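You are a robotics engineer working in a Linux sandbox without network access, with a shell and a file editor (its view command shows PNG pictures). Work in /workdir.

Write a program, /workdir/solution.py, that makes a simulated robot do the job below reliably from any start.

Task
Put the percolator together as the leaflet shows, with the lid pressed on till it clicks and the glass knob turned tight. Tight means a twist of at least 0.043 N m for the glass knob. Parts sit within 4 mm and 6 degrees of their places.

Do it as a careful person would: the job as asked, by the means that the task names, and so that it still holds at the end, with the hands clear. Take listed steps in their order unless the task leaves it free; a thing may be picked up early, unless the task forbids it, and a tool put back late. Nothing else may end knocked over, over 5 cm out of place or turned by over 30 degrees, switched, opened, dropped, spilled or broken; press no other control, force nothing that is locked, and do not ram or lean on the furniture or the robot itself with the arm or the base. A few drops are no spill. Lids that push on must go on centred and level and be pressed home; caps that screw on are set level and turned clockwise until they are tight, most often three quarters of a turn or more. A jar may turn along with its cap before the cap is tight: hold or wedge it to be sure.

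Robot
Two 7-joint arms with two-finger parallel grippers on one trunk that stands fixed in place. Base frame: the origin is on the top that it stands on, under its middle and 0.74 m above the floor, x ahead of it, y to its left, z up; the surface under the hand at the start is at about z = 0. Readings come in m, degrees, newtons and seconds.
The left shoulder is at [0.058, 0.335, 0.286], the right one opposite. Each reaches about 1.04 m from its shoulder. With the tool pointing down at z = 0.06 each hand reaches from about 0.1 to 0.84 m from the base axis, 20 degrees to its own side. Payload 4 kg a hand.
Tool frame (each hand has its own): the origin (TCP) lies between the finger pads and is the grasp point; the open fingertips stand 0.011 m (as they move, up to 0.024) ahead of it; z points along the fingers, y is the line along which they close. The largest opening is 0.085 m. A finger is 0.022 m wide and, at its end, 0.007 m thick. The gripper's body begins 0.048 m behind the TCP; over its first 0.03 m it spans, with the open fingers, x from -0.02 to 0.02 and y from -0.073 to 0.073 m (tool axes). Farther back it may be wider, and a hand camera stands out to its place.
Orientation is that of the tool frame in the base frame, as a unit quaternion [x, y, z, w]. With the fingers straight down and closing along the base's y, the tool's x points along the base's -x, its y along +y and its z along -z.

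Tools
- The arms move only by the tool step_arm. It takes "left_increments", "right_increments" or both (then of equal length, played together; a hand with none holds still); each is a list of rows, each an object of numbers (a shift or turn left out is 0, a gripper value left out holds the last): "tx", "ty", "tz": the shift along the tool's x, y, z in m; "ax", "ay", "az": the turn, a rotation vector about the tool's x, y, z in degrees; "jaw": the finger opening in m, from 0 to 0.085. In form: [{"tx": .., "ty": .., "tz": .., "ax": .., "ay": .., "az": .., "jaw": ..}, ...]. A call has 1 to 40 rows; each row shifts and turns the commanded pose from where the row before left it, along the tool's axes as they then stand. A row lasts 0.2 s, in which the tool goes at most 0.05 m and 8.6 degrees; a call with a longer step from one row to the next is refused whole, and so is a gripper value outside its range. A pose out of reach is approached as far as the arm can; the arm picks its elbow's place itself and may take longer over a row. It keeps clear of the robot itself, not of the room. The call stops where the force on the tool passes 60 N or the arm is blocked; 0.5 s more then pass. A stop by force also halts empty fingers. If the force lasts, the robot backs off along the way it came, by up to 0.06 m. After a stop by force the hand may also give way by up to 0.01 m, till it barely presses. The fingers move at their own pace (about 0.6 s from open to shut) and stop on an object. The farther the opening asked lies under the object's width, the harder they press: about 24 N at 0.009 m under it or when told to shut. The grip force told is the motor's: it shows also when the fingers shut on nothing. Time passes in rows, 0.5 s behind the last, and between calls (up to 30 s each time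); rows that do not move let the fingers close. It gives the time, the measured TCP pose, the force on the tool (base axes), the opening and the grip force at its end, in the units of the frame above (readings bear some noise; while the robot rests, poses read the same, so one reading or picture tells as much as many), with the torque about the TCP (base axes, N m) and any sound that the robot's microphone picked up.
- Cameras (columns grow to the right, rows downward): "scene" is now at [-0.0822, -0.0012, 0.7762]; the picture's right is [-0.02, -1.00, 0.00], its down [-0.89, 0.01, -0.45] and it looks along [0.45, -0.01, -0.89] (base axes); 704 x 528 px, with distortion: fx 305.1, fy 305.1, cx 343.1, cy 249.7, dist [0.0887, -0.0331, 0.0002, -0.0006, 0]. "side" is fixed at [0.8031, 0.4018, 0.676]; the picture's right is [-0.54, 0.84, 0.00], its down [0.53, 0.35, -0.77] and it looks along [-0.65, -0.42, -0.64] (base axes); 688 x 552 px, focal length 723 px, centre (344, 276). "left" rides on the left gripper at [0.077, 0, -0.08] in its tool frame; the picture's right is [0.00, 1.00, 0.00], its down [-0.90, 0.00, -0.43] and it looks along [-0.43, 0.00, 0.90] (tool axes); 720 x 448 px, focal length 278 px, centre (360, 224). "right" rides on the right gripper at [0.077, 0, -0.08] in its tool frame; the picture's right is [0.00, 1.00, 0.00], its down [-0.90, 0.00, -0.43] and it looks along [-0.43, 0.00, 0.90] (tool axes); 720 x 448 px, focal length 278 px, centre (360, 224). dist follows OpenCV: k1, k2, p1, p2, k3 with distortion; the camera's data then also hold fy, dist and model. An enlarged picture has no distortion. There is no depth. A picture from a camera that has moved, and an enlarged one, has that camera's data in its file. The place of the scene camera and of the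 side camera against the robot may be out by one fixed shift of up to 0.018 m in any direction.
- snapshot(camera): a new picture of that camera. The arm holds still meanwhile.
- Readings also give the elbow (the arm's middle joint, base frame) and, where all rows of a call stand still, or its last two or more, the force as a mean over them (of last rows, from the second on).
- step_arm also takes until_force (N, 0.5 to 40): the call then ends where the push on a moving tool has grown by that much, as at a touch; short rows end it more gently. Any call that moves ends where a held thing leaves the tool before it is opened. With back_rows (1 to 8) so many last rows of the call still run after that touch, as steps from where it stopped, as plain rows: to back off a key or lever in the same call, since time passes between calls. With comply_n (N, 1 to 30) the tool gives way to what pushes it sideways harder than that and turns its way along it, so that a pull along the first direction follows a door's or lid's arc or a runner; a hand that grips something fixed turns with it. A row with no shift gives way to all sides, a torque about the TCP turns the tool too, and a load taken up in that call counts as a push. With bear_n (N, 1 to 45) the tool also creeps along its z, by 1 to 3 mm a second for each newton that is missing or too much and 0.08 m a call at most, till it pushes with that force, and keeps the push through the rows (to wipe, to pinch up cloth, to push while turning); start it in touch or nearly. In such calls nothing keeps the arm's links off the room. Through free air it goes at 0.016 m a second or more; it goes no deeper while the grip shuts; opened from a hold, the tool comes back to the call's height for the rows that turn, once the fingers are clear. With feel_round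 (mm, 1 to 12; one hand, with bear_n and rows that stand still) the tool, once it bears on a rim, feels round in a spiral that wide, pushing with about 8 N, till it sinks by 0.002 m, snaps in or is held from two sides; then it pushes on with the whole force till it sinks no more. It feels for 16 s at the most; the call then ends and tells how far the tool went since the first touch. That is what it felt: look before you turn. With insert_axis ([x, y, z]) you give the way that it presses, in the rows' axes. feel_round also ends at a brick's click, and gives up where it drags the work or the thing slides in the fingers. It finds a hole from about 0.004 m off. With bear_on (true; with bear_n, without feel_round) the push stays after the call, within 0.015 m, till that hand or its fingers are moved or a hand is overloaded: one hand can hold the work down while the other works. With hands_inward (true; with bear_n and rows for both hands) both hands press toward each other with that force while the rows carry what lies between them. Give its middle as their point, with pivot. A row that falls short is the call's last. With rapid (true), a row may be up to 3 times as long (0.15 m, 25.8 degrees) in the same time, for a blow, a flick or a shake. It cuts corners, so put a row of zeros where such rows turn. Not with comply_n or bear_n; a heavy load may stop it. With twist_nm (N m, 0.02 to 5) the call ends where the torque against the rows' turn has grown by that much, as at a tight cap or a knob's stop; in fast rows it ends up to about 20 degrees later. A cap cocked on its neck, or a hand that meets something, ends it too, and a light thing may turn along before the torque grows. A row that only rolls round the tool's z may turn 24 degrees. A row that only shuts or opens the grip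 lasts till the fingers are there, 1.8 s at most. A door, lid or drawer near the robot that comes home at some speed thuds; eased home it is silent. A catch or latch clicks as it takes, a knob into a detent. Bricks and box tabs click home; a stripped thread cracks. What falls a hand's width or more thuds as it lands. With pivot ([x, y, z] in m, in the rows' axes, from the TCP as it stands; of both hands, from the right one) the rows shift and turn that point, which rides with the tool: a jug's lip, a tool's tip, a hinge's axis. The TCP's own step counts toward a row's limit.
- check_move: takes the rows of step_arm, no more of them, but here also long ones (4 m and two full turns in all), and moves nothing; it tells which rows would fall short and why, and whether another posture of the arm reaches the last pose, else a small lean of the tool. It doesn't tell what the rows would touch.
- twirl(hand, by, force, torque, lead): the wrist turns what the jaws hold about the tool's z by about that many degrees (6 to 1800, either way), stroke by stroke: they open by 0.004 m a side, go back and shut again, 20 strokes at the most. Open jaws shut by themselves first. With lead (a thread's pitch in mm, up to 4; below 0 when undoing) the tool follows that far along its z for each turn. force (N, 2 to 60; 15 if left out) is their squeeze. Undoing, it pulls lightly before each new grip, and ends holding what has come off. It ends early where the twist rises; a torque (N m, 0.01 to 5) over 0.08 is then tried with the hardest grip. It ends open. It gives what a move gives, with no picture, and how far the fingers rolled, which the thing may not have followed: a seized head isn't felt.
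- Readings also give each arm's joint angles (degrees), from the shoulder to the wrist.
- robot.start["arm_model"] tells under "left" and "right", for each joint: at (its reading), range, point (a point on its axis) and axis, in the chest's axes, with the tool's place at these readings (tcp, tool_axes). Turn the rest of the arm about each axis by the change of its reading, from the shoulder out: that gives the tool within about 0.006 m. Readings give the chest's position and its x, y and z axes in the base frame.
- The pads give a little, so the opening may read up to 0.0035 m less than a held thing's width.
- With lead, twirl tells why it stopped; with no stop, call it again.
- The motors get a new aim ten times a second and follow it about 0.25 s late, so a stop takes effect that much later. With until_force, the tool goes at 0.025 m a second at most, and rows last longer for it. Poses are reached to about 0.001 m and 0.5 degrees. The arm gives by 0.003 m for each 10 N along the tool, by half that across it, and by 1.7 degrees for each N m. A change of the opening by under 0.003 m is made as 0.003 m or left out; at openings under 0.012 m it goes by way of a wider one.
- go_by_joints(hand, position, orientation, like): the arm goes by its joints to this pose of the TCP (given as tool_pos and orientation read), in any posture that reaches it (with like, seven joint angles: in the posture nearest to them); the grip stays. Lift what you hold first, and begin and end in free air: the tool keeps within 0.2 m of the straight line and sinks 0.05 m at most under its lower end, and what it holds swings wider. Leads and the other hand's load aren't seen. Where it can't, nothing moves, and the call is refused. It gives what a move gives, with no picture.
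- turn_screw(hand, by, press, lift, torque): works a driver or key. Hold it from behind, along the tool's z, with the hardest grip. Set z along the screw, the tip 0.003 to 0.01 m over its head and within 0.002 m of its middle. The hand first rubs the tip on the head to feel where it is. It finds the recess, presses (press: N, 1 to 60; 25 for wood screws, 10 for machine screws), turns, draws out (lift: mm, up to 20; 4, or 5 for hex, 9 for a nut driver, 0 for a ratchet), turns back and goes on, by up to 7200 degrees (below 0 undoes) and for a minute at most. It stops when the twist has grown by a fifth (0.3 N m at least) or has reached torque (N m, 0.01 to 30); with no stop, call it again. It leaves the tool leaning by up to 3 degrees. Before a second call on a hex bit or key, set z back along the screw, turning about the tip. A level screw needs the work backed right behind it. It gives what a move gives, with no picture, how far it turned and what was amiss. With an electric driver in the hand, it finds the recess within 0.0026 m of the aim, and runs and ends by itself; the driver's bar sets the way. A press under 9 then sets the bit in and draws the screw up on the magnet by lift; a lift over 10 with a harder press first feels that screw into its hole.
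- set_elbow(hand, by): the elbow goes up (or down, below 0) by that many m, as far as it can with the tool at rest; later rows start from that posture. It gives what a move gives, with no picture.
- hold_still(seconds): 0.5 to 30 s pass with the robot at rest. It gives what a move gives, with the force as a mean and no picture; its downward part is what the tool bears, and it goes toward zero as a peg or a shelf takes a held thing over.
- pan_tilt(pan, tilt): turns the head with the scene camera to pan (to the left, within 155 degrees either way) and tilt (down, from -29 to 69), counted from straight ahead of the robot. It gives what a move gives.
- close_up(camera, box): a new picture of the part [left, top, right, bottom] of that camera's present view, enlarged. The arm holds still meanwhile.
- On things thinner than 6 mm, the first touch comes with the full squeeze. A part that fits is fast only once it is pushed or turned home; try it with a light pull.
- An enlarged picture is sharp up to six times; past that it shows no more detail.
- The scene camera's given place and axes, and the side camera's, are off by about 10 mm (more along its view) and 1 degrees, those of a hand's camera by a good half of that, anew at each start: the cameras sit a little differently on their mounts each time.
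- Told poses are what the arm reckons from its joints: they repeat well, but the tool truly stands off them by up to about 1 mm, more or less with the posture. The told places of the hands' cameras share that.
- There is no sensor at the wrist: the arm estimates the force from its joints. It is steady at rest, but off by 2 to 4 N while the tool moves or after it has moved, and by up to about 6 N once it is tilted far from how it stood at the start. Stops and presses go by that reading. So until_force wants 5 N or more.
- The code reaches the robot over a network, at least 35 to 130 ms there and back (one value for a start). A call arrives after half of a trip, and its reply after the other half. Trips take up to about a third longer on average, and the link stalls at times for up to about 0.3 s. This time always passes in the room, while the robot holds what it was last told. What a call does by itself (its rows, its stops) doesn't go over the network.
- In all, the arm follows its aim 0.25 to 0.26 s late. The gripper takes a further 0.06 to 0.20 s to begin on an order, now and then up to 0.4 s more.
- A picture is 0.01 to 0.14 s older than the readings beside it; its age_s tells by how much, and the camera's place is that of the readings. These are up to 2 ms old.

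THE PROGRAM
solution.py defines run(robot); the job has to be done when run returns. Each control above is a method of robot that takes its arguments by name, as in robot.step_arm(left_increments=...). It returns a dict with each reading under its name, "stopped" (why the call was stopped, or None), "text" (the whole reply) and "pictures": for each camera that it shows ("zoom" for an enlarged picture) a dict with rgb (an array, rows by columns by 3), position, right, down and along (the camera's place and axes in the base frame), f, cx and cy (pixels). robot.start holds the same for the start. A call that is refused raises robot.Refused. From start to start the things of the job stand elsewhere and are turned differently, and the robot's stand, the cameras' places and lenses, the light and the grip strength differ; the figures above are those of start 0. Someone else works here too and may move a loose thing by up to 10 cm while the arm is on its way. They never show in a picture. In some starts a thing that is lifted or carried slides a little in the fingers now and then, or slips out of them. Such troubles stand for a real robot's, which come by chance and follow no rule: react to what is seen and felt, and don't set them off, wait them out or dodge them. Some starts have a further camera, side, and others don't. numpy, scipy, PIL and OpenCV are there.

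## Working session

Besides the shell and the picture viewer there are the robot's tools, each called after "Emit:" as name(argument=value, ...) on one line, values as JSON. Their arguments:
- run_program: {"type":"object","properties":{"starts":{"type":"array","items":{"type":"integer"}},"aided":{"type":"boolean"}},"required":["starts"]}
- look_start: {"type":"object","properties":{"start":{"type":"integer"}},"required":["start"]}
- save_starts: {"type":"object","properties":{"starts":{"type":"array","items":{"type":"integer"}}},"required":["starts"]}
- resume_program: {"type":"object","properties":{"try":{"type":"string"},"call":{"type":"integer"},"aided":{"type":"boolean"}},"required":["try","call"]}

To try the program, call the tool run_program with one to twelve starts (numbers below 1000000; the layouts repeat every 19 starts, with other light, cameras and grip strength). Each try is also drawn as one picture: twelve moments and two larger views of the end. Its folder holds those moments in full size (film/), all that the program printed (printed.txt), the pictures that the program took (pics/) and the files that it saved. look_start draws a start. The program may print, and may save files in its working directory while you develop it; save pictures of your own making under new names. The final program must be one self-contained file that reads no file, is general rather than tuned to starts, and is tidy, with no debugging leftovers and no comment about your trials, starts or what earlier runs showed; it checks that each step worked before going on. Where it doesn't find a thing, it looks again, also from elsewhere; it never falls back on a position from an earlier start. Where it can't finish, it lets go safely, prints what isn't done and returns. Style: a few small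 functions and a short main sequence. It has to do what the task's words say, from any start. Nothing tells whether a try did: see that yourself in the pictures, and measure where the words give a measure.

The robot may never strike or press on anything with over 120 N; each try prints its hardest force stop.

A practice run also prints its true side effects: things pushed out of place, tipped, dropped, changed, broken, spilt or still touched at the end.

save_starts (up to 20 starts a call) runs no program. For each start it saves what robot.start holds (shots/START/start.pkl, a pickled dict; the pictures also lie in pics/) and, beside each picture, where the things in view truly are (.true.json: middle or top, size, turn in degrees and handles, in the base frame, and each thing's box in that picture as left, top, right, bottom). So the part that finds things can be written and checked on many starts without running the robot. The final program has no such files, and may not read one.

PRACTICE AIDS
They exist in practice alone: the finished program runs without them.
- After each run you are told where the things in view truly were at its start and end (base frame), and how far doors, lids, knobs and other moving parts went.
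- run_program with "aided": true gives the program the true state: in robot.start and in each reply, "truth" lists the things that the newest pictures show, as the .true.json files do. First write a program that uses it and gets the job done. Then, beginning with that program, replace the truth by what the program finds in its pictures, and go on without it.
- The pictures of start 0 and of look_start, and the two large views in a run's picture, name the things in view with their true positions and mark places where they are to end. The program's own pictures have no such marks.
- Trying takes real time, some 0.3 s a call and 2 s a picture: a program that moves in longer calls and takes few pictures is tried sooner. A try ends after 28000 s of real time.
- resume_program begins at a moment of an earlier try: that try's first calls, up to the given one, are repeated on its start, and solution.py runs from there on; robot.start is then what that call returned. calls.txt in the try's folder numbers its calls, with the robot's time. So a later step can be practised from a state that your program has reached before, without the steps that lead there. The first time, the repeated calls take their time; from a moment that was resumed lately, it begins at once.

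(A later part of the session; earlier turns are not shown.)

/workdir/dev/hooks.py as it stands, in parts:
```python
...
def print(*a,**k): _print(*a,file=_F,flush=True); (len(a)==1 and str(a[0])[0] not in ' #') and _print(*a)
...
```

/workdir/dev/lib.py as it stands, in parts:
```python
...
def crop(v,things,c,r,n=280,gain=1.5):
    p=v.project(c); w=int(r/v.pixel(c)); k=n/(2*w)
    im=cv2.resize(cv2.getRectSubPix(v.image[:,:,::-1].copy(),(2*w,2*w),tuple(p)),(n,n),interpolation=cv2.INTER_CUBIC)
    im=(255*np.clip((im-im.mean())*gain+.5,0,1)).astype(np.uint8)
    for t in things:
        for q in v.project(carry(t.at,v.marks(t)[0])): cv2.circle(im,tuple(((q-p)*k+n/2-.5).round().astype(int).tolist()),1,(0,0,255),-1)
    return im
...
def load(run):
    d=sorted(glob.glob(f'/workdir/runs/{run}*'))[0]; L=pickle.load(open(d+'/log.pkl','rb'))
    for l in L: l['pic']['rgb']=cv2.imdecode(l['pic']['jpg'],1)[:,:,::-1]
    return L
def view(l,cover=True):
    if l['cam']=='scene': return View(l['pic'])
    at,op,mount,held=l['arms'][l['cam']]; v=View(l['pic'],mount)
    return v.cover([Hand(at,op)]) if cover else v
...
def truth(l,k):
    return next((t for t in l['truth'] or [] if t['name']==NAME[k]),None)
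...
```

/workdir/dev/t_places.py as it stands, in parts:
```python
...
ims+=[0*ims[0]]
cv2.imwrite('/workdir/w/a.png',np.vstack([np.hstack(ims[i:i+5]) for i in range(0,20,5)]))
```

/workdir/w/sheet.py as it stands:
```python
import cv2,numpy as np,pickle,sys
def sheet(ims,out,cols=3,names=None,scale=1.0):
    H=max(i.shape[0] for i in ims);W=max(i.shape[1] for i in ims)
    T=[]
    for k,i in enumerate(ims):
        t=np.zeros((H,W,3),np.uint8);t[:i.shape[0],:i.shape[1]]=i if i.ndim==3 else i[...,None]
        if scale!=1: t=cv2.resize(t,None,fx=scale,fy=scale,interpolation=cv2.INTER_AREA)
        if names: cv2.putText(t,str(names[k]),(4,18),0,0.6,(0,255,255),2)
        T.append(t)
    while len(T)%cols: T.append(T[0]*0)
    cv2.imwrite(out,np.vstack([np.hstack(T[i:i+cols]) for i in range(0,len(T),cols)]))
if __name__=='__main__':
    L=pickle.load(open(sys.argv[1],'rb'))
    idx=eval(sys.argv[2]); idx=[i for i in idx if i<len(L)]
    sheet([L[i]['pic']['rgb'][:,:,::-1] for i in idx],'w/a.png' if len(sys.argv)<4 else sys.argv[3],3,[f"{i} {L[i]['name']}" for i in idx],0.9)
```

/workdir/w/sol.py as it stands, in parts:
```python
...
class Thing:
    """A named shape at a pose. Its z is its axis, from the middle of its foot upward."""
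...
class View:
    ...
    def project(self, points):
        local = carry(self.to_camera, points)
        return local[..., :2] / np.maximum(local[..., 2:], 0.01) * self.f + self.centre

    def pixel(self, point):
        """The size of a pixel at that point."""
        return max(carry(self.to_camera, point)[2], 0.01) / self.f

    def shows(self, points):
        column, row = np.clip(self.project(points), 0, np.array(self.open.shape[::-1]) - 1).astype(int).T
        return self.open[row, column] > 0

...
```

```bash
cd /workdir/runs && cut -c1-230 022_start5/dev.txt | head -120
```

```text
## prepare () call 0 t 0 pic 0
   [4] UNWIND left [20.4, -4.8, 41.3, 98.5, 3.0, 85.0, 20.4] [-20.2, -2.5, 3.9, 97.5, 0.1, 85.1, 23.9]
 survey[7] 
      leaflet m0.99 [613.3, 4.6, -3.2] t0.3
      pot m0.00 [344.7, 59.7, -5.1] t0.0 err[-6.4, 7.4, -5.6] tt0
      fittings m0.77 [344.7, 59.7, -5.1] t0.0
 calibrate[13] left [2.1, 3.7, 5.3] [-0.63, -0.24, -0.24] res 0.27 pot m0.00 [351.0, 52.2, 0.0] t0.0 err[-0.2, -0.2, -0.5] tt0
 calibrate[19] right [-0.3, -0.9, 6.4] [0.06, 0.63, -0.56] res 0.29 pot m0.00 [350.7, 51.5, 0.0] t0.0 err[-0.4, -0.8, -0.5] tt0
 survey[27] 
      leaflet m0.99 [620.7, -3.4, 0.7] t0.3
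      pot m0.00 [350.7, 51.5, 0.0] t0.0 err[-0.4, -0.8, -0.5] tt0
      fittings m0.00 [350.7, 51.5, 0.0] t0.0
      basket m0.77 [261.0, 220.1, 4.4] t0.8 err[0.3, 0.3, -3.6] tt0
      lid m0.69 [309.2, -362.0, 5.5] t2.3 err[3.6, -1.1, -1.5] tt8
      filter m0.90 [264.3, 343.3, 2.7] t0.6 err[-0.7, 1.3, -5.3] tt0
      spreader m0.83 [284.8, -143.6, 6.8] t0.2 err[1.8, -1.6, -1.2] tt0
      stem m0.81 [365.7, 278.1, 4.5] t0.6 err[0.4, 1.2, -3.5] tt0
      knob m0.47 [428.4, -184.1, 3.3] t0.0 err[4.4, -1.1, -5.1] tt0
      spring m0.48 [331.1, 206.1, 3.8] t0.0 err[1.1, 1.1, -4.4] tt0
 prepare[27] drift [7.4, -8.0, 3.9]
## put_in ('stem',) call 52 t 83 pic 28
 choose[27] left grasp [-6.0, -1.0, -0.0] goal [351.0, 52.0, 143.0] [-30.0, 0.0, -0.0] pot True band 0
 inspect[29] stem m0.77 [364.4, 277.2, 9.0] t0.5 err[-1.0, 0.3, 1.0] tt0
 choose[29] left grasp [-4.0, -0.0, -0.0] goal [351.0, 52.0, 143.0] [-30.0, 0.0, -0.0] pot True band 0
 grip[30] stem m0.77 [364.5, 277.2, 8.9] t0.4 err[-0.9, 0.3, 0.9] tt0 w 0.0088 off [-0.5, -0.1, 0.3]
 check_grip[32] shift [0.0, -0.3, 5.4] turn 0.5 stem m0.79 [307.2, 76.2, 150.2] t0.7 err[0.0, 0.3, 2.2] tt0
 sight[32] [350.3, 52.3, 129.0] rel pot [-0.0, 0.0] m0.96 err[-0.8, -0.1, -0.5] tt0
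   [71] NOTE ['stopped in row 27 (left hand): the force on the tool changed by as much as was asked; the ']
 lower[32] off [1.8, -1.4, 3.9] foot 5.9 F [0.5, 1.6, 0.7]
 in_place[35] ok rel [0.7, -0.3, 2.2] ev [0.65, 0.64] stem m0.67 [351.4, 51.7, 6.2] t0.2 err[-0.4, -0.2, 2.2] tt0
## put_in ('spring',) call 79 t 145 pic 36
 choose[35] left grasp [-15.0, -0.0, -0.0] goal [351.0, 52.0, 107.0] [-90.0, 0.0, -0.0] pot True band 0
 inspect[37] spring m0.61 [328.5, 205.4, 8.8] t0.0 err[-1.5, 0.4, 0.6] tt0
 choose[37] left grasp [-15.0, -0.0, -0.0] goal [351.0, 52.0, 107.0] [-90.0, 0.0, -0.0] pot True band 0
 grip[38] spring m0.53 [328.5, 205.4, 7.7] t0.0 err[-1.5, 0.4, -0.5] tt0 w 0.0144 off [0.3, 0.3, -0.1]
   [92] NOTE ['heard: thud', 'stopped in row 7 (left hand): the held thing left the tool; the commanded pose is now the ']
the spring left the fingers
## put_in ('spring',) call 94 t 170 pic 39
 in_place[41] NO rel [0.5, -0.7, -2.6] ev [0.04, -0.06] spring m0.34 [351.4, 51.7, 45.4] t1.6 err[29.3, -154.5, 39.2] tt90
 survey[48] 
      leaflet m0.99 [620.7, -3.4, 0.7] t0.3
      pot m0.00 [350.8, 52.2, 0.0] t0.0 err[-0.3, -0.2, -0.5] tt0
      fittings m0.00 [350.8, 52.2, 0.0] t0.0
      basket m0.77 [260.5, 220.4, 4.8] t0.7 err[-0.2, -0.5, -3.2] tt0
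      lid m0.69 [309.3, -362.1, 5.2] t2.3 err[3.8, -1.3, -1.8] tt8
      filter m0.90 [264.2, 343.3, 2.8] t0.6 err[-0.7, 1.3, -5.2] tt0
      spreader m0.83 [284.8, -143.6, 6.8] t0.4 err[1.8, -1.6, -1.2] tt0
      knob m0.47 [428.6, -184.1, 3.1] t0.0 err[4.6, -1.1, -5.3] tt0
      spring m0.38 [317.1, 201.9, 3.0] t0.0 err[-4.9, -4.1, -3.2] tt90
 choose[48] left grasp [-30.0, -10.0, -0.0] goal [351.0, 49.0, 111.0] [-90.0, -10.0, -0.0] pot True band 0
the spring is not where it was seen
## put_in ('spring',) call 115 t 221 pic 52
 in_place[54] NO rel [0.6, -0.6, -2.8] ev [0.08, -0.07] spring m0.29 [351.4, 51.7, 45.2] t1.6 err[29.3, -154.6, 39.1] tt90
 survey[65] 
      leaflet m0.99 [620.7, -3.4, 0.7] t0.3
      pot m0.00 [350.7, 52.0, 0.0] t0.0 err[-0.5, -0.3, -0.5] tt0
      fittings m0.00 [350.7, 52.0, 0.0] t0.0
      basket m0.76 [260.5, 220.4, 4.7] t0.7 err[-0.2, -0.5, -3.3] tt0
      lid m0.68 [308.8, -361.6, 6.3] t1.9 err[3.3, -0.7, -0.7] tt8
      filter m0.90 [264.3, 343.3, 2.7] t0.6 err[-0.6, 1.3, -5.3] tt0
      spreader m0.83 [284.7, -143.6, 7.0] t0.3 err[1.8, -1.6, -1.0] tt0
      knob m0.46 [428.9, -184.2, 2.7] t0.0 err[4.9, -1.2, -5.7] tt0
      spring m0.37 [379.3, 205.9, 0.4] t0.0 err[57.3, -0.1, -5.8] tt90
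 choose[65] left grasp [-60.0, -0.0, -0.0] goal [351.0, 52.0, 107.0] [-90.0, 0.0, -0.0] pot True band 0
the spring is not where it was seen
## put_in ('spring',) call 142 t 276 pic 70
 in_place[72] NO rel [0.8, -0.8, -1.8] ev [0.13, -0.11] spring m0.32 [351.7, 51.5, 46.2] t1.6 err[29.7, -154.7, 40.0] tt90
   [150] UNWIND left [7.5, -3.7, 29.3, 97.9, 2.1, 85.5, 21.6] [-22.9, -2.4, 1.1, 97.3, 0.3, 85.2, 24.1]
the spring is nowhere to be seen
## put_in ('spring',) call 205 t 374 pic 112
 in_place[114] NO rel [0.7, -0.8, -2.3] ev [0.12, -0.04] spring m0.34 [351.5, 51.6, 45.7] t1.7 err[29.4, -154.6, 39.5] tt90
 survey[121] 
      leaflet m0.99 [620.7, -3.4, 0.7] t0.3
      pot m0.00 [350.7, 52.2, 0.0] t0.0 err[-0.4, -0.2, -0.5] tt0
      fittings m0.00 [350.7, 52.2, 0.0] t0.0
      basket m0.76 [260.5, 220.4, 4.8] t0.7 err[-0.2, -0.5, -3.2] tt0
      lid m0.69 [309.0, -361.8, 5.7] t2.2 err[3.5, -0.9, -1.3] tt8
      filter m0.90 [264.3, 343.3, 2.7] t0.6 err[-0.7, 1.3, -5.3] tt0
      spreader m0.83 [284.7, -143.6, 6.9] t0.3 err[1.8, -1.6, -1.1] tt0
      knob m0.47 [428.8, -184.1, 2.8] t0.0 err[4.8, -1.1, -5.6] tt0
      spring m0.39 [317.3, 201.9, 2.8] t0.0 err[-4.7, -4.1, -3.4] tt90
 choose[121] left grasp [-30.0, -10.0, -0.0] goal [351.0, 49.0, 111.0] [-90.0, -10.0, -0.0] pot True band 0
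the spring is not where it was seen
## put_in ('spring',) call 226 t 429 pic 125
 in_place[127] NO rel [0.8, -0.8, -1.8] ev [0.19, -0.03] spring m0.28 [351.6, 51.4, 46.2] t1.3 err[29.4, -154.5, 40.1] tt90
 survey[138] 
      leaflet m0.99 [620.7, -3.4, 0.7] t0.3
      pot m0.00 [350.6, 52.2, 0.0] t0.0 err[-0.5, -0.1, -0.5] tt0
      fittings m0.00 [350.6, 52.2, 0.0] t0.0
      basket m0.77 [260.5, 220.3, 4.8] t0.7 err[-0.2, -0.5, -3.2] tt0
      lid m0.69 [309.2, -361.9, 5.3] t2.2 err[3.7, -1.2, -1.7] tt8
      filter m0.90 [264.2, 343.2, 2.9] t0.6 err[-0.7, 1.2, -5.1] tt0
      spreader m0.83 [284.8, -143.7, 6.7] t0.2 err[1.8, -1.7, -1.3] tt0
      knob m0.47 [428.7, -184.2, 2.9] t0.0 err[4.7, -1.2, -5.5] tt0
      spring m0.39 [379.8, 206.9, -5.8] t0.0 err[57.8, 0.9, -11.9] tt90
 choose[138] left grasp [-60.0, -0.0, -0.0] goal [351.0, 52.0, 107.0] [-90.0, 0.0, -0.0] pot True band 0
the spring is not where it was seen
## put_in ('spring',) call 253 t 487 pic 143
 in_place[145] NO rel [0.7, -0.9, -2.0] ev [0.07, -0.17] spring m0.33 [351.6, 51.8, 46.0] t1.6 err[29.7, -154.4, 39.9] tt90
   [286] UNWIND left [8.9, -3.9, 30.7, 98.4, 2.0, 84.9, 21.5] [-11.7, -2.9, 11.9, 97.6, 0.6, 85.1, 23.5]
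the spring is nowhere to be seen
## put_in ('spring',) call 316 t 580 pic 185
 in_place[187] NO rel [1.1, -0.4, -3.1] ev [0.1, -0.04] spring m0.32 [351.8, 51.9, 44.9] t1.2 err[29.9, -154.0, 38.8] tt90
 survey[194] 
      leaflet m0.99 [620.7, -3.4, 0.7] t0.3
      pot m0.00 [350.8, 52.4, 0.0] t0.0 err[-0.3, 0.0, -0.5] tt0
      fittings m0.00 [350.8, 52.4, 0.0] t0.0
      basket m0.77 [260.5, 220.4, 4.9] t0.7 err[-0.2, -0.5, -3.1] tt0
      lid m0.68 [308.7, -361.7, 6.4] t2.0 err[3.2, -0.7, -0.6] tt8
      filter m0.90 [264.3, 343.3, 2.7] t0.6 err[-0.6, 1.3, -5.3] tt0
      spreader m0.84 [285.7, -144.1, 4.1] t1.5 err[2.5, -2.1, -3.9] tt0
      knob m0.47 [428.4, -184.1, 3.3] t0.0 err[4.4, -1.1, -5.1] tt0
      spring m0.39 [317.6, 201.6, 2.7] t0.0 err[-4.4, -4.4, -3.5] tt90
 choose[194] left grasp [-30.0, -10.0, -0.0] goal [351.0, 49.0, 111.0] [-90.0, -10.0, -0.0] pot True band 0
the spring is not where it was seen
Not done: put in the spring, put in the basket, put in the filter, put in the spreader, put in the lid, press the lid home, put in the knob, turn the knob tight
   JOINTS [ -23.  -11.  -56.   52.  -22.   16. -151.  -12.  -10.  -44.   52.   -4.
   59. -100.] [ 42.  34.  62. 134.  21.  96.  80.  55.  33.  16. 106.  22.  96. 138.]
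calls 337 t 633.6
```

```bash
cd /workdir/runs && sed -n '/## press_lid/,$p' 022_start12/dev.txt | cut -c1-200; echo ------; sed -n '/## tighten/,$p' 022_start0/dev.txt | cut -c1-200
```

```text
## press_lid () call 225 t 346 pic 79
 in_place[81] ok rel [0.6, 0.1, 1.6] ev [0.85, 0.85] lid m0.87 [343.1, -0.6, 123.6] t0.1 err[0.1, 0.4, 1.6] tt0
 grip[81] lid m0.00 [343.1, -0.6, 122.0] t0.0 err[0.1, 0.4, 0.0] tt0 w 0.0295 off [0.4, 0.1, -0.5]
## put_in ('knob',) call 240 t 370 pic 82
 choose[81] right grasp [-15.0, -20.0, -0.0] goal [345.0, 4.0, 175.0] [60.0, -20.0, -0.0] pot True band 0
 inspect[83] knob m0.49 [252.1, -399.8, 4.9] t0.0 err[-0.9, 0.2, -3.5] tt0
 choose[83] right grasp [-15.0, -20.0, -0.0] goal [345.0, 4.0, 175.0] [60.0, -20.0, -0.0] pot True band 0
 grip[84] knob m0.54 [253.3, -400.1, 9.0] t0.0 err[0.3, -0.1, 0.6] tt0 w 0.0336 off [0.3, 0.7, 0.5]
 check_grip[86] shift [-0.7, -0.5, 0.8] turn 0.3 knob m0.55 [316.7, -45.6, 174.4] t0.3 err[-0.2, -0.6, 0.0] tt0
 sight[86] [343.2, -1.2, 150.0] rel pot [-0.0, -0.1] m0.83 err[-0.8, 0.1, -0.5] tt0
   [261] NOTE ['stopped in row 3 (right hand): the force on the tool changed by as much as was asked; the ']
 lower[86] off [-0.4, 0.1, 4.0] foot 146.0 F [-0.3, -0.7, 1.6]
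 in_place[89] ok rel [0.6, 0.2, 2.5] ev [0.61, 0.58] knob m0.57 [343.2, -0.3, 146.5] t0.2 err[-0.8, -0.4, 1.1] tt0
## tighten_knob () call 268 t 407 pic 90
 follow_pot[90] moved 0.0004316617667492621 yaw -106.1 m0.58 true [-107.0, 37.0, 172.0] z 0.2300 Mz -0.31
 in_place[92] ok rel [0.4, 0.1, 2.3] ev [0.63, 0.61] knob m0.59 [343.4, -0.4, 146.3] t0.1 err[-0.6, -0.4, 0.9] tt0
 grip[92] knob m0.00 [343.4, -0.4, 144.0] t0.0 err[-0.6, -0.4, -1.4] tt0 w 0.0331 off [0.1, -0.2, -0.1]
 follow_pot[93] moved 0.0005518719136347122 yaw -106.1 m0.00 true [-107.0, 37.0, 154.0] z 0.1785 Mz -0.11
 follow_pot[94] moved 0.00027928799419938446 yaw -106.1 m0.00 true [-107.0, 37.0, 136.0] z 0.1784 Mz -0.12
 follow_pot[95] moved 0.00017008364604820036 yaw -106.1 m0.00 true [-107.0, 37.0, 118.0] z 0.1781 Mz -0.11
 follow_pot[96] moved 0.0001128550251285898 yaw -106.1 m0.00 true [-107.0, 37.0, 100.0] z 0.1780 Mz -0.15
 follow_pot[97] moved 0.00039649107693191045 yaw -106.1 m0.00 true [-107.0, 37.0, 82.0] z 0.1779 Mz -0.15
 follow_pot[98] moved 0.00035770060490157996 yaw -106.3 m0.36 true [-107.0, 37.0, 64.0] z 0.1777 Mz -0.16
 follow_pot[99] moved 0.00032827604386233126 yaw -106.3 m0.63 true [-107.0, 37.0, 46.0] z 0.1777 Mz -0.21
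 follow_pot[100] moved 0.00026652630551798217 yaw -107.1 m0.68 true [-107.0, 37.0, 27.0] z 0.1776 Mz -0.22
 grip[100] knob m0.00 [343.4, -0.4, 144.0] t0.0 err[-0.6, -0.4, -0.4] tt0 w 0.0336 off [0.0, 0.3, 0.1]
 follow_pot[101] moved 0.0006629124848035898 yaw -107.1 m0.00 true [-107.0, 37.0, 9.0] z 0.1787 Mz -0.05
 follow_pot[102] moved 0.00012095296548978253 yaw -107.1 m0.00 true [-107.0, 37.0, -9.0] z 0.1787 Mz -0.27
 follow_pot[103] moved 0.0004654673463378582 yaw -107.1 m0.00 true [-107.0, 37.0, -27.0] z 0.1785 Mz -0.15
 follow_pot[104] moved 0.00011708972864091617 yaw -107.1 m0.00 true [-107.0, 37.0, -45.0] z 0.1784 Mz -0.25
 follow_pot[105] moved 0.00033739573035624374 yaw -107.1 m0.00 true [-107.0, 37.0, -63.0] z 0.1780 Mz -0.21
 follow_pot[106] moved 0.00026289959083151666 yaw -106.1 m0.39 true [-107.0, 38.0, -81.0] z 0.1778 Mz -0.24
 follow_pot[107] moved 0.00026585855067782723 yaw -106.1 m0.62 true [-107.0, 37.0, -99.0] z 0.1777 Mz -0.22
 follow_pot[108] moved 0.00022331722493774216 yaw -106.9 m0.71 true [-107.0, 37.0, -117.0] z 0.1777 Mz -0.19
 grip[108] knob m0.00 [343.4, -0.4, 144.0] t0.0 err[-0.6, -1.4, 0.6] tt0 w 0.0336 off [0.3, -0.5, -0.3]
 follow_pot[109] moved 0.00047425447447645294 yaw -106.9 m0.00 true [-107.0, 37.0, -135.0] z 0.1783 Mz -0.05
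 follow_pot[110] moved 0.00010553837564994609 yaw -106.9 m0.00 true [-107.0, 38.0, -153.0] z 0.1782 Mz -0.12
 follow_pot[111] moved 0.0003714150868824479 yaw -106.9 m0.00 true [-107.0, 38.0, -171.0] z 0.1780 Mz -0.24
 follow_pot[112] moved 0.0003829371079277346 yaw -106.9 m0.00 true [-108.0, 37.0, 171.0] z 0.1780 Mz -0.16
 follow_pot[113] moved 0.0015134871083799443 yaw -106.9 m0.00 true [-124.0, 19.0, 154.0] z 0.1777 Mz -0.15
 follow_pot[114] moved 0.000305962530930063 yaw -106.9 m0.00 true [-141.0, 0.0, 135.0] z 0.1777 Mz -0.04
 follow_pot[115] moved 0.0004994713861410041 yaw -106.9 m0.00 true [-158.0, -17.0, 118.0] z 0.1777 Mz 0.05
 follow_pot[116] moved 0.00016044522728257227 yaw -89.9 m0.18 true [-175.0, -35.0, 100.0] z 0.1777 Mz -0.16
 grip[116] knob m0.00 [343.4, -0.4, 144.0] t0.0 err[-1.6, -2.4, 1.6] tt0 w 0.0331 off [0.9, 0.1, 0.4]
 follow_pot[117] moved 0.0010707720213020972 yaw 168.0 m0.58 true [168.0, -53.0, 82.0] z 0.1796 Mz 0.01
 follow_pot[118] moved 0.0009617935458216099 yaw 170.2 m0.36 true [168.0, -53.0, 82.0] z 0.2301 Mz -0.16
 in_place[120] ok rel [0.4, 0.1, -1.0] ev [0.69, 0.63] knob m0.56 [344.8, 2.9, 143.0] t0.3 err[-0.2, -0.2, 0.6] tt0
The percolator is together.
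   JOINTS [ -21.   -5.  -45.   83.   -7.   25. -102.  -43.   -7.  -70.   38.   -3.
   17. -108.] [ 48.  37.  30. 134.  20.  89. 155.  60.  63.  -6. 138.  46.  95. 143.]
calls 352 t 538.9
------
## tighten_knob () call 298 t 428 pic 99
 follow_pot[99] moved 0.000696246337620897 yaw -88.1 m0.51 true [-89.0, -99.0, 173.0] z 0.2298 Mz 0.25
 in_place[101] ok rel [0.1, 0.4, 0.6] ev [0.65, 0.73] knob m0.64 [287.0, 13.6, 144.6] t0.2 err[-0.0, -0.4, 0.2] tt0
 grip[101] knob m0.00 [287.0, 13.6, 144.0] t0.0 err[-0.0, -0.4, -0.4] tt0 w 0.0335 off [0.2, -0.2, -0.3]
 follow_pot[102] moved 0.0006657271838167492 yaw -88.6 m0.73 true [-89.0, -99.0, 155.0] z 0.1782 Mz 0.22
 follow_pot[103] moved 0.0002865405760090657 yaw -88.6 m0.68 true [-89.0, -99.0, 137.0] z 0.1780 Mz 0.18
 follow_pot[104] moved 0.0003828607680816136 yaw -88.7 m0.63 true [-89.0, -99.0, 119.0] z 0.1778 Mz 0.24
 follow_pot[105] moved 0.0005383290339096872 yaw -88.8 m0.60 true [-89.0, -99.0, 101.0] z 0.1776 Mz 0.27
 follow_pot[106] moved 0.0002286730438361583 yaw -88.5 m0.70 true [-89.0, -99.0, 83.0] z 0.1774 Mz 0.22
 follow_pot[107] moved 0.00014673411573511586 yaw -89.0 m0.66 true [-89.0, -99.0, 65.0] z 0.1773 Mz 0.27
 follow_pot[108] moved 8.186606386583796e-05 yaw -89.5 m0.59 true [-89.0, -99.0, 47.0] z 0.1771 Mz 0.16
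 follow_pot[109] moved 3.08925706708828e-05 yaw -95.4 m0.24 true [-89.0, -99.0, 29.0] z 0.1769 Mz 0.28
 follow_pot[110] moved 0.00025421421610082663 yaw -89.4 m0.51 true [-89.0, -99.0, 29.0] z 0.2299 Mz 0.01
 in_place[112] ok rel [0.0, 0.5, -0.4] ev [0.65, 0.7] knob m0.61 [287.9, 13.0, 143.6] t0.3 err[-0.2, 0.0, 0.2] tt0
the knob is not sure to be tight
## tighten_knob () call 333 t 480 pic 113
 follow_pot[113] moved 0.0004006048686122723 yaw -88.2 m0.48 true [-89.0, -99.0, 29.0] z 0.2313 Mz 0.13
 in_place[115] ok rel [-0.1, 0.2, -0.5] ev [0.64, 0.68] knob m0.60 [287.9, 13.1, 143.5] t0.4 err[-0.2, 0.1, 0.1] tt0
 grip[115] knob m0.00 [287.8, 13.1, 144.0] t0.0 err[-0.2, 0.1, 0.6] tt0 w 0.0328 off [-0.5, -0.6, 0.1]
 follow_pot[116] moved 0.00025890536464291854 yaw -88.9 m0.72 true [-89.0, -99.0, 11.0] z 0.1787 Mz 0.26
 follow_pot[117] moved 0.00021305960300146645 yaw -88.9 m0.69 true [-89.0, -99.0, -7.0] z 0.1785 Mz 0.31
 follow_pot[118] moved 3.149853514356505e-05 yaw -89.0 m0.67 true [-89.0, -99.0, -25.0] z 0.1784 Mz 0.13
 follow_pot[119] moved 0.0003750819675877628 yaw -88.8 m0.60 true [-89.0, -100.0, -43.0] z 0.1781 Mz 0.19
 follow_pot[120] moved 0.00022622961834096862 yaw -88.3 m0.65 true [-89.0, -100.0, -61.0] z 0.1780 Mz 0.3
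 follow_pot[121] moved 0.00032438782222552864 yaw -89.2 m0.70 true [-89.0, -100.0, -78.0] z 0.1778 Mz 0.11
 follow_pot[122] moved 4.8347567096984514e-05 yaw -89.1 m0.62 true [-89.0, -100.0, -96.0] z 0.1777 Mz 0.27
 follow_pot[123] moved 0.00027909070426380034 yaw -95.8 m0.21 true [-89.0, -100.0, -115.0] z 0.1774 Mz 0.15
 follow_pot[124] moved 0.0003684394192585756 yaw -88.9 m0.52 true [-89.0, -100.0, -115.0] z 0.2295 Mz 0.21
 in_place[126] ok rel [-0.3, -0.2, -0.9] ev [0.58, 0.69] knob m0.60 [288.0, 11.9, 143.1] t0.3 err[-0.0, -0.0, 0.7] tt0
the knob is not sure to be tight
## tighten_knob () call 368 t 532 pic 127
 follow_pot[127] moved 0.000305409996485673 yaw -89.5 m0.51 true [-89.0, -100.0, -115.0] z 0.2303 Mz 0.04
 in_place[129] ok rel [-0.1, 0.3, -1.6] ev [0.64, 0.71] knob m0.59 [288.2, 12.1, 142.4] t0.3 err[0.1, 0.1, 0.0] tt0
 grip[129] knob m0.00 [288.1, 12.1, 144.0] t0.0 err[0.1, 0.1, 1.6] tt0 w 0.0328 off [-0.0, 0.4, 0.1]
 follow_pot[130] moved 0.00038641568461949573 yaw -89.0 m0.70 true [-89.0, -100.0, -133.0] z 0.1787 Mz 0.25
 follow_pot[131] moved 0.00019932235591176988 yaw -89.0 m0.70 true [-89.0, -100.0, -151.0] z 0.1786 Mz 0.21
 follow_pot[132] moved 0.00046643012701231597 yaw -89.0 m0.60 true [-89.0, -100.0, -169.0] z 0.1784 Mz 0.34
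 follow_pot[133] moved 2.2226469961985215e-05 yaw -89.0 m0.63 true [-89.0, -100.0, 173.0] z 0.1783 Mz 0.29
 follow_pot[134] moved 0.0021621799031922716 yaw -105.1 m0.53 true [-105.0, -116.0, 156.0] z 0.1782 Mz 0.42
 follow_pot[135] moved 0.0005275416982398554 yaw -104.9 m0.54 true [-105.0, -116.0, 156.0] z 0.2304 Mz 0.16
 in_place[137] ok rel [-0.1, 0.1, -2.2] ev [0.69, 0.75] knob m0.61 [287.8, 10.2, 141.8] t0.2 err[-0.3, 0.3, 0.4] tt0
The percolator is together.
   JOINTS [ -44.  -16.  -82.   43.   -6.   22. -112.  -29.  -28.  -71.   23.   -7.
   37. -124.] [ 62.  65.  23. 136.  44.  91. 152.  70.  62.  38. 140.  37.  97. 142.]
calls 397 t 575.6
```

```bash
cd /workdir/runs && sed -n '/## put_in (.spring/,/## put_in (.basket/p' 022_start10/dev.txt | grep -v '^      [lpfbs]' | cut -c1-200;  echo ....; sed -n '/## put_in (.knob/,$p' 022_start10/dev.txt | grep -v '^      [lpf]' | cut -c1-200
```

```text
## put_in ('spring',) call 80 t 148 pic 36
 choose[35] left grasp [90.0, 0.0, 0.0] goal [333.0, 40.0, 107.0] [-30.0, 0.0, -0.0] pot True band 0
 inspect[37] spring m0.40 [288.9, 156.8, 8.7] t90.0 err[1.3, -2.1, 1.7] tt90
   [87] UNWIND left [39.0, -6.9, 56.8, 98.4, 5.7, 85.7, 17.1] [-13.2, -2.7, 10.3, 97.6, 0.6, 85.2, 23.4]
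 choose[37] right grasp [92.0, -10.0, 0.0] goal [501.0, -300.0, 28.0] [-0.0, -10.0, -0.0] pot False band 0
 inspect[39] spring m0.41 [287.0, 157.6, 10.7] t90.0 err[-0.6, -1.3, 3.7] tt90
 choose[39] right grasp [92.0, -10.0, 0.0] goal [501.0, -300.0, 28.0] [-0.0, -10.0, -0.0] pot False band 0
the spring has moved
## put_in ('spring',) call 100 t 188 pic 41
 choose[40] left grasp [92.0, 0.0, 0.0] goal [498.0, 350.0, 26.0] [-0.0, 0.0, -0.0] pot False band 0
 inspect[42] spring m0.38 [288.6, 157.1, 9.9] t90.0 err[1.0, -1.7, 2.9] tt90
 choose[42] left grasp [92.0, 0.0, 0.0] goal [498.0, 350.0, 26.0] [-0.0, 0.0, -0.0] pot False band 0
 grip[43] spring m0.35 [288.3, 155.9, 4.8] t90.0 err[0.7, -3.0, -2.2] tt90 w 0.0149 off [-0.0, -0.6, 0.5]
   [115] NOTE ['stopped in row 8 (left hand): the force on the tool changed by as much as was asked; the c']
 lower[43] off [0.5, 0.8, 6.7] foot 5.0 F [-1.9, -1.4, 1.1]
 choose[43] left grasp [-0.0, -40.0, 0.0] goal [296.0, 243.0, 27.0] [-120.0, -40.0, -0.0] pot False band 0
 inspect[45] spring m0.43 [494.4, 350.1, 9.7] t90.0 err[1.3, -0.9, 2.7] tt90
 choose[45] left grasp [0.0, -40.0, -0.0] goal [490.0, 368.0, 21.0] [-60.0, 50.0, -0.0] pot False band 0
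 grip[46] spring m0.36 [496.9, 351.2, 7.7] t90.0 err[3.7, 0.2, 0.7] tt90 w 0.0149 off [-0.9, -0.3, 0.3]
   [133] NOTE ['stopped in row 8 (left hand): the force on the tool changed by as much as was asked; the c']
 lower[46] off [0.1, -0.2, 11.1] foot 4.0 F [-0.5, 1.3, -0.5]
 choose[46] left grasp [-41.0, 0.0, 0.0] goal [333.0, 40.0, 107.0] [-30.0, 0.0, -0.0] pot True band 0
 inspect[48] spring m0.71 [502.5, 346.5, 8.8] t0.0 err[0.5, -4.5, 10.7] tt90
 choose[48] left grasp [45.0, -0.0, 0.0] goal [333.0, 40.0, 107.0] [-30.0, 0.0, -0.0] pot True band 0
 grip[49] spring m0.50 [500.2, 348.1, 1.1] t0.0 err[-1.8, -2.9, 3.0] tt90 w 0.0149 off [-0.1, -0.1, -0.3]
 check_grip[51] shift [1.4, -0.0, -0.2] turn 0.0 spring m0.65 [291.6, 64.4, 170.5] t0.4 err[0.6, -0.7, 0.4] tt180
 sight[52] [333.2, 40.1, 146.0] rel pot [-0.8, 0.1] m0.63 err[0.4, -1.3, -0.5] tt0
 lower[52] off [0.4, 0.2, 0.2] foot 74.2 F [0.8, 0.0, -0.6]
 in_place[55] ok rel [-0.6, -0.0, 2.1] ev [0.68, 0.73] spring m0.65 [333.0, 39.9, 50.1] t1.0 err[0.1, -1.0, 2.0] tt180
## put_in ('basket',) call 166 t 295 pic 56
....
## put_in ('knob',) call 298 t 460 pic 93
 choose[92] left grasp [-75.0, -30.0, 0.0] goal [300.0, 262.0, 24.0] [-90.0, 60.0, -0.0] pot False band 0
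 inspect[94] knob m0.65 [170.7, -44.0, 30.3] t180.0 err[-0.3, 0.0, -1.3] tt180
 choose[94] left grasp [-75.0, -30.0, 0.0] goal [300.0, 262.0, 24.0] [-90.0, 60.0, -0.0] pot False band 0
 grip[95] knob m0.64 [170.9, -44.0, 30.3] t180.0 err[-0.1, 0.0, -1.3] tt180 w 0.0331 off [-0.3, -0.0, 0.7]
   [316] NOTE ['stopped in row 7 (left hand): the force on the tool changed by as much as was asked; the c']
 lower[95] off [-0.7, 0.0, 15.8] foot 24.3 F [-1.4, 2.0, -0.9]
 choose[95] left grasp [-90.0, -20.0, 0.0] goal [300.0, 263.0, 22.0] [-90.0, 70.0, -0.0] pot False band 0
 inspect[98] knob m0.23 [284.5, 235.6, 34.1] t122.0 err[0.7, -0.2, 0.8] tt92
   [327] UNWIND left [-67.1, -1.8, -41.2, 96.2, -0.9, 85.2, 26.1] [-22.5, -2.5, 1.3, 97.3, 0.3, 85.2, 24.0]
 choose[98] right grasp [94.0, 8.0, 0.0] goal [350.0, -207.0, 27.0] [90.0, 40.0, 0.0] pot False band 0
 inspect[100] knob m0.39 [282.9, 263.0, 24.3] t90.0 err[-0.1, -1.6, -0.7] tt92
 choose[100] left grasp [-90.0, -20.0, -0.0] goal [300.0, 263.0, 22.0] [-90.0, 70.0, -0.0] pot False band 0
the knob is not where it was seen
## put_in ('knob',) call 341 t 574 pic 105
 in_place[107] NO rel [-0.0, -1.9, -3.8] ev [0.08, -0.05] knob m0.12 [333.3, 38.7, 140.2] t0.9 err[50.3, -210.6, 130.8] tt92
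the knob is nowhere to be seen
## put_in ('knob',) call 403 t 684 pic 147
 in_place[149] NO rel [0.3, -3.5, -1.3] ev [0.15, -0.05] knob m0.13 [333.9, 36.5, 142.7] t0.7 err[51.0, -212.6, 133.3] tt92
 survey[156] 
      knob m0.28 [287.7, 253.4, 3.5] t0.0 err[4.7, 4.4, -5.9] tt92
 choose[156] right grasp [75.0, -0.0, 0.0] goal [334.0, 40.0, 179.0] [60.0, 0.0, -0.0] pot True band 0
 inspect[158] knob m0.38 [282.3, 263.4, 24.4] t90.0 err[-0.7, -1.2, -0.6] tt92
   CHECK left hand would fall short: row 23, 24, 25, 26, 27, 28 (row 23: joint 4 at its end (1 is at the shoulder); short by 0.029 m and 44.0 degrees; another posture of the arm reaches the last pose)
 choose[158] left grasp [-90.0, -20.0, -0.0] goal [344.0, 361.0, 22.0] [-60.0, 70.0, -0.0] pot False band 0
the knob is not where it was seen
## put_in ('knob',) call 432 t 743 pic 163
 in_place[165] NO rel [-0.1, -3.2, -0.6] ev [0.12, -0.01] knob m0.14 [334.1, 36.3, 143.4] t1.0 err[51.3, -212.9, 134.0] tt92
   [440] UNWIND left [22.7, -4.6, 42.6, 98.0, 3.6, 85.4, 19.9] [-17.7, -2.6, 6.1, 97.5, 0.4, 85.1, 23.7]
the knob is nowhere to be seen
## put_in ('knob',) call 495 t 855 pic 205
 in_place[207] NO rel [0.4, -2.5, -1.4] ev [0.08, -0.04] knob m0.12 [333.8, 37.4, 142.6] t0.7 err[51.0, -211.6, 133.2] tt92
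 survey[214] 
      knob m0.28 [283.9, 253.3, 5.4] t0.0 err[0.9, 4.3, -4.0] tt92
 choose[214] right grasp [75.0, -0.0, 0.0] goal [334.0, 40.0, 179.0] [60.0, 0.0, -0.0] pot True band 0
 inspect[216] knob m0.39 [282.3, 263.4, 23.8] t90.0 err[-0.8, -1.2, -1.2] tt92
 choose[216] left grasp [-90.0, -20.0, -0.0] goal [344.0, 361.0, 22.0] [-60.0, 70.0, -0.0] pot False band 0
the knob is not where it was seen
## put_in ('knob',) call 523 t 914 pic 221
 in_place[223] NO rel [4.2, 2.0, -3.9] ev [-0.06, 0.2] knob m0.15 [338.1, 42.0, 140.1] t1.0 err[54.8, -207.0, 130.7] tt92
 survey[246] 
      knob m0.25 [302.5, -345.5, 18.1] t90.0 err[19.4, -578.9, -6.9] tt92
 choose[246] right grasp [90.0, -40.0, -0.0] goal [295.0, -191.0, 26.0] [-60.0, 50.0, -0.0] pot False band 0
the knob is not where it was seen
## put_in ('knob',) call 568 t 998 pic 251
 in_place[253] NO rel [0.2, -1.9, -3.7] ev [0.12, -0.04] knob m0.15 [333.6, 38.6, 140.3] t1.4 err[50.7, -210.7, 130.9] tt92
   [576] UNWIND left [21.9, -5.0, 42.2, 98.4, 3.3, 85.2, 20.1] [-19.1, -2.6, 5.0, 97.4, 0.2, 85.1, 24.1]
the knob is nowhere to be seen
## put_in ('knob',) call 631 t 1111 pic 293
 in_place[295] NO rel [0.2, -2.2, -2.4] ev [0.14, -0.06] knob m0.14 [333.7, 38.0, 141.6] t0.4 err[50.7, -211.1, 132.2] tt92
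 survey[302] 
      knob m0.29 [286.7, 253.2, 4.2] t0.0 err[3.7, 4.2, -5.2] tt92
 choose[302] right grasp [75.0, -0.0, 0.0] goal [333.0, 40.0, 179.0] [60.0, 0.0, -0.0] pot True band 0
 inspect[304] knob m0.38 [282.3, 263.3, 24.3] t90.0 err[-0.8, -1.3, -0.7] tt92
 choose[304] left grasp [-90.0, -20.0, -0.0] goal [344.0, 361.0, 22.0] [-60.0, 70.0, -0.0] pot False band 0
 inspect[307] knob m0.22 [284.1, 237.1, 29.4] t122.0 err[0.3, 1.3, -3.8] tt92
 choose[307] right grasp [94.0, -2.0, 0.0] goal [297.0, -195.0, 28.0] [-60.0, 30.0, 0.0] pot False band 0
 inspect[309] knob m0.41 [282.8, 262.9, 23.9] t90.0 err[-0.2, -1.7, -1.1] tt92
 choose[309] left grasp [-90.0, -20.0, -0.0] goal [344.0, 361.0, 22.0] [-60.0, 70.0, -0.0] pot False band 0
 grip[310] knob m0.38 [282.9, 263.3, 25.2] t90.0 err[0.0, -1.3, 0.2] tt92 w 0.0329 off [0.4, 0.0, 0.5]
   ELBOW left [0.1111, 0.7179, 0.4409] [-81.6, 68.7, -22.3, 126.8, -46.9, 45.4, 175.2]
   [676] NOTE ['stopped in row 7 (left hand): the force on the tool changed by as much as was asked; the c']
   ELBOW left [0.08, 0.7342, 0.4] [-86.4, 74.6, -27.8, 124.9, -39.3, 39.8, 169.1]
 lower[310] off [0.2, 0.0, 16.8] foot 8.9 F [0.8, 1.1, -2.4]
   ELBOW left [0.0791, 0.734, 0.4018] [-86.4, 74.4, -27.9, 125.2, -39.5, 39.2, 169.3]
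 choose[310] left grasp [5.0, 0.0, -0.0] goal [333.0, 40.0, 179.0] [-60.0, 0.0, -0.0] pot True band 0
 inspect[312] knob m0.58 [349.8, 349.0, 5.4] t0.0 err[-0.2, -0.0, -3.0] tt0
 choose[312] left grasp [0.0, -0.0, -0.0] goal [333.0, 40.0, 179.0] [-60.0, 0.0, -0.0] pot True band 0
the fingers missed the knob
   [695] UNWIND left [-131.4, -27.9, -67.8, 95.9, -25.8, 95.0, 63.9] [-30.9, -2.2, -6.5, 97.2, -0.2, 85.0, 24.2]
Not done: put in the knob, turn the knob tight
   JOINTS [-137.  -58. -100.   46.  -72.   13. -154.  -17.  -10.  -40.   33.  -16.
   19. -100.] [127.  75.  73. 135.  40. 118. 175.  62.  52.  20. 133.  22.  99. 136.]
calls 695 t 1235.5
```

```bash
cd /workdir/runs && sed -n '/## put_in (.lid/,/## put_in (.knob/p' 022_start8/dev.txt | cut -c1-200;  echo ....; sed -n '/## put_in (.filter/,/## put_in (.spreader/p' 022_start0/dev.txt | cut -c1-200; echo ....;  sed -n '/## put_in (.basket/,/## put_in (.filter/p' 022_start1/dev.txt | cut -c1-200
```

```text
## put_in ('lid',) call 194 t 279 pic 71
 choose[70] right grasp [-5.0, -1.0, 2.0] goal [322.0, -25.0, 165.0] [30.0, 0.0, -0.0] pot True band 0
 inspect[72] lid m0.90 [437.1, -368.7, 6.1] t6.9 err[0.3, 0.1, 0.0] tt7
 choose[72] right grasp [-14.0, -6.0, 3.0] goal [322.0, -25.0, 165.0] [30.0, 0.0, -0.0] pot True band 0
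 grip[73] lid m0.90 [437.5, -368.7, 7.9] t6.9 err[0.6, 0.1, 1.8] tt7 w 0.03 off [1.2, 0.1, 0.9]
 check_grip[75] shift [-0.4, 0.2, 1.0] turn 0.1 lid m0.86 [259.6, -60.5, 174.0] t0.3 err[-0.4, 0.4, 1.0] tt0
 sight[75] [321.4, -24.2, 146.0] rel pot [0.0, 0.0] m0.87 err[-0.5, 1.6, -0.5] tt0
   [216] NOTE ['stopped in row 7 (right hand): the force on the tool changed by as much as was asked; the ']
 lower[75] off [-0.3, -0.5, 4.9] foot 124.9 F [0.2, -1.7, 0.8]
 in_place[78] ok rel [0.8, 1.0, 3.7] ev [0.82, 0.78] lid m0.83 [320.3, -21.9, 125.8] t3.9 err[-0.3, 0.3, 0.7] tt4
## press_lid () call 224 t 315 pic 79
 in_place[81] NO rel [1.0, 1.0, 4.1] ev [0.81, 0.73] lid m0.83 [320.5, -22.0, 126.1] t3.9 err[-0.1, 0.1, 1.1] tt4
the lid is not seen in its place
## press_lid () call 231 t 329 pic 82
 in_place[84] NO rel [1.0, 0.9, 4.2] ev [0.82, 0.77] lid m0.85 [320.6, -21.9, 126.2] t3.8 err[-0.1, 0.3, 1.2] tt4
the lid is not seen in its place
   [239] UNWIND right [-67.6, -1.2, -42.2, 95.7, -0.6, 85.3, 25.9] [-23.9, -2.2, 0.1, 97.1, 0.2, 85.3, 24.0]
## press_lid () call 239 t 347 pic 85
 in_place[87] ok rel [1.0, 1.4, 4.0] ev [0.84, 0.74] lid m0.84 [320.5, -21.8, 126.0] t3.8 err[-0.2, 0.3, 1.0] tt4
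 grip[87] lid m0.00 [320.8, -22.7, 122.0] t0.0 err[-0.2, 0.3, -3.0] tt4 w 0.0305 off [0.4, -0.6, 0.4]
   [251] NOTE ['heard: snap']
## put_in ('knob',) call 254 t 370 pic 88
....
## put_in ('filter',) call 142 t 226 pic 56
 choose[55] right grasp [-46.0, -10.0, 0.0] goal [287.0, 17.0, 127.0] [90.0, -10.0, -0.0] pot True band 0
 inspect[57] filter m0.88 [212.1, 330.7, 7.1] t0.3 err[-0.9, 1.6, -0.9] tt0
 choose[57] right grasp [-46.0, -10.0, 0.0] goal [287.0, 17.0, 127.0] [90.0, -10.0, -0.0] pot True band 0
the fingers missed the filter
## put_in ('filter',) call 157 t 249 pic 59
 choose[58] left grasp [-1.0, -30.0, 0.0] goal [291.0, 8.0, 132.0] [-60.0, -30.0, -0.0] pot True band 0
 inspect[60] filter m0.83 [221.4, 278.1, 7.6] t0.2 err[0.4, -0.9, -0.4] tt0
 choose[60] left grasp [-17.0, -20.0, -0.0] goal [290.0, 10.0, 125.0] [-60.0, -20.0, -0.0] pot True band 0
 inspect[62] filter m0.87 [220.9, 278.4, 6.9] t0.3 err[-0.1, -0.7, -1.1] tt0
 choose[62] left grasp [-19.0, -20.0, 0.0] goal [290.0, 10.0, 125.0] [-60.0, -20.0, -0.0] pot True band 0
 grip[63] filter m0.83 [220.8, 278.4, 6.6] t0.8 err[-0.1, -0.7, -1.4] tt0 w 0.0221 off [1.5, -0.0, 0.8]
 check_grip[65] shift [0.5, -0.7, -1.8] turn 1.5 filter m0.87 [261.6, 61.0, 173.1] t1.5 err[0.6, -0.8, 0.1] tt1
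 sight[65] [288.3, 13.3, 146.0] rel pot [0.8, 0.5] m0.77 err[0.2, -0.7, -0.5] tt0
 lower[65] off [-0.4, -0.3, 0.3] foot 94.3 F [-0.3, -1.9, 1.1]
 in_place[68] ok rel [0.5, 1.2, 0.3] ev [0.84, 0.75] filter m0.77 [287.4, 14.0, 70.3] t0.2 err[-0.5, 0.0, 0.3] tt0
## put_in ('spreader',) call 190 t 286 pic 69
....
## put_in ('basket',) call 107 t 184 pic 45
 choose[44] right grasp [68.0, -0.0, -0.0] goal [304.0, -15.0, 115.0] [90.0, 0.0, -0.0] pot True band 0
 inspect[46] basket m0.82 [240.1, 207.9, 7.8] t0.2 err[0.0, -0.1, -0.2] tt0
 choose[46] right grasp [76.0, 0.0, -0.0] goal [304.0, -15.0, 115.0] [90.0, 0.0, -0.0] pot True band 0
the fingers missed the basket
## put_in ('basket',) call 124 t 211 pic 48
 choose[47] left grasp [-29.0, -10.0, 0.0] goal [304.0, -17.0, 114.0] [-90.0, -10.0, -0.0] pot True band 0
 inspect[49] basket m0.73 [290.4, 281.6, 7.7] t0.3 err[-1.4, 1.7, -0.3] tt0
 choose[49] left grasp [-15.0, -10.0, -0.0] goal [304.0, -17.0, 114.0] [-90.0, -10.0, -0.0] pot True band 0
 inspect[51] basket m0.79 [290.4, 280.7, 7.8] t0.3 err[-1.4, 0.7, -0.3] tt0
 choose[51] left grasp [-7.0, -10.0, 0.0] goal [304.0, -17.0, 114.0] [-90.0, -10.0, -0.0] pot True band 0
 grip[52] basket m0.71 [290.2, 280.9, 7.2] t0.5 err[-1.6, 0.8, -0.8] tt0 w 0.0131 off [0.4, -0.3, 0.4]
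 check_grip[54] shift [0.5, 0.3, -1.4] turn 0.1 basket m0.86 [303.0, 44.6, 172.4] t0.1 err[0.0, 0.5, 0.4] tt0
 sight[55] [303.5, -15.4, 146.0] rel pot [-0.3, 0.1] m0.54 err[-0.0, 0.9, -0.5] tt0
 lower[55] off [-0.2, -0.0, 2.4] foot 66.4 F [0.1, -1.5, 3.3]
 in_place[58] ok rel [-0.2, -0.7, 1.5] ev [0.82, 0.88] basket m0.83 [302.7, -16.0, 67.5] t0.2 err[-0.2, 1.0, 1.5] tt0
## put_in ('filter',) call 157 t 250 pic 59
```

```bash
cd /workdir/dev && cat > t_show.py <<'E'
from lib import *
# usage: run name idx...   crops round the true place
L=load(sys.argv[1]); name=sys.argv[2]; ims=[]
for i in eval(sys.argv[3]):
    l=L[i]; t=truth(l,name); v=view(l)
    if not t: print(i,'no truth'); continue
    c=np.array(t['centre']); print(i,l['cam'],l['name'],t['centre'],t['yaw'],t['tilt'],'px',round(v.pixel(c)*1e3,3),'in view',v.shows(c[None]),v.project(c).round())
    im=crop(v,[],c,Thing(name).size*2,330); cv2.putText(im,str(i),(5,20),0,.7,(0,0,255),2); ims.append(im)
while len(ims)%5: ims.append(0*ims[0])
cv2.imwrite('/workdir/w/a.png',np.vstack([np.hstack(ims[i:i+5]) for i in range(0,len(ims),5)]))
E
export OMP_NUM_THREADS=1 OPENBLAS_NUM_THREADS=1; python3 t_show.py 022_start5 spring "[42,49,50,51,66,67,68,69,122,123]"; cp ../w/a.png ../w/b.png;  python3 t_show.py 022_start10/ knob "[96,97,98,99,100,101,102,103,104,159,160,161,162,306,307]"
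```

```text
42 scene survey [0.322, 0.206, 0.015] -50.0 90 px 0.76 in view [ True] [509. 207.]
49 left inspect [0.322, 0.206, 0.015] -50.0 90 px 0.691 in view [ True] [350. 210.]
50 left inspect [0.322, 0.206, 0.015] -50.0 90 px 0.172 in view [False] [539. 483.]
51 left inspect [0.322, 0.206, 0.015] -50.0 90 px 0.172 in view [ True] [318. 167.]
66 left inspect [0.322, 0.206, 0.015] -50.0 90 px 0.718 in view [ True] [428. 254.]
67 left inspect [0.322, 0.206, 0.015] -50.0 90 px 0.178 in view [ True] [654. 337.]
68 left inspect [0.322, 0.206, 0.015] -50.0 90 px 0.177 in view [ True] [367. 172.]
69 left inspect [0.322, 0.206, 0.015] -50.0 90 px 0.178 in view [False] [ 92. 636.]
122 left inspect [0.322, 0.206, 0.015] -50.0 90 px 0.691 in view [ True] [350. 210.]
123 left inspect [0.322, 0.206, 0.015] -50.0 90 px 0.17 in view [False] [551. 493.]Traceback (most recent call last):
  File "/workdir/dev/t_show.py", line 3, in <module>
    L=load(sys.argv[1]); name=sys.argv[2]; ims=[]
  File "/workdir/dev/lib.py", line 42, in load
    d=sorted(glob.glob(f'/workdir/runs/{run}*'))[0]; L=pickle.load(open(d+'/log.pkl','rb'))
                                                                   ~~~~^^^^^^^^^^^^^^^^^^^
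NotADirectoryError: [Errno 20] Not a directory: '/workdir/runs/022_start10/calls.txt/log.pkl'
```

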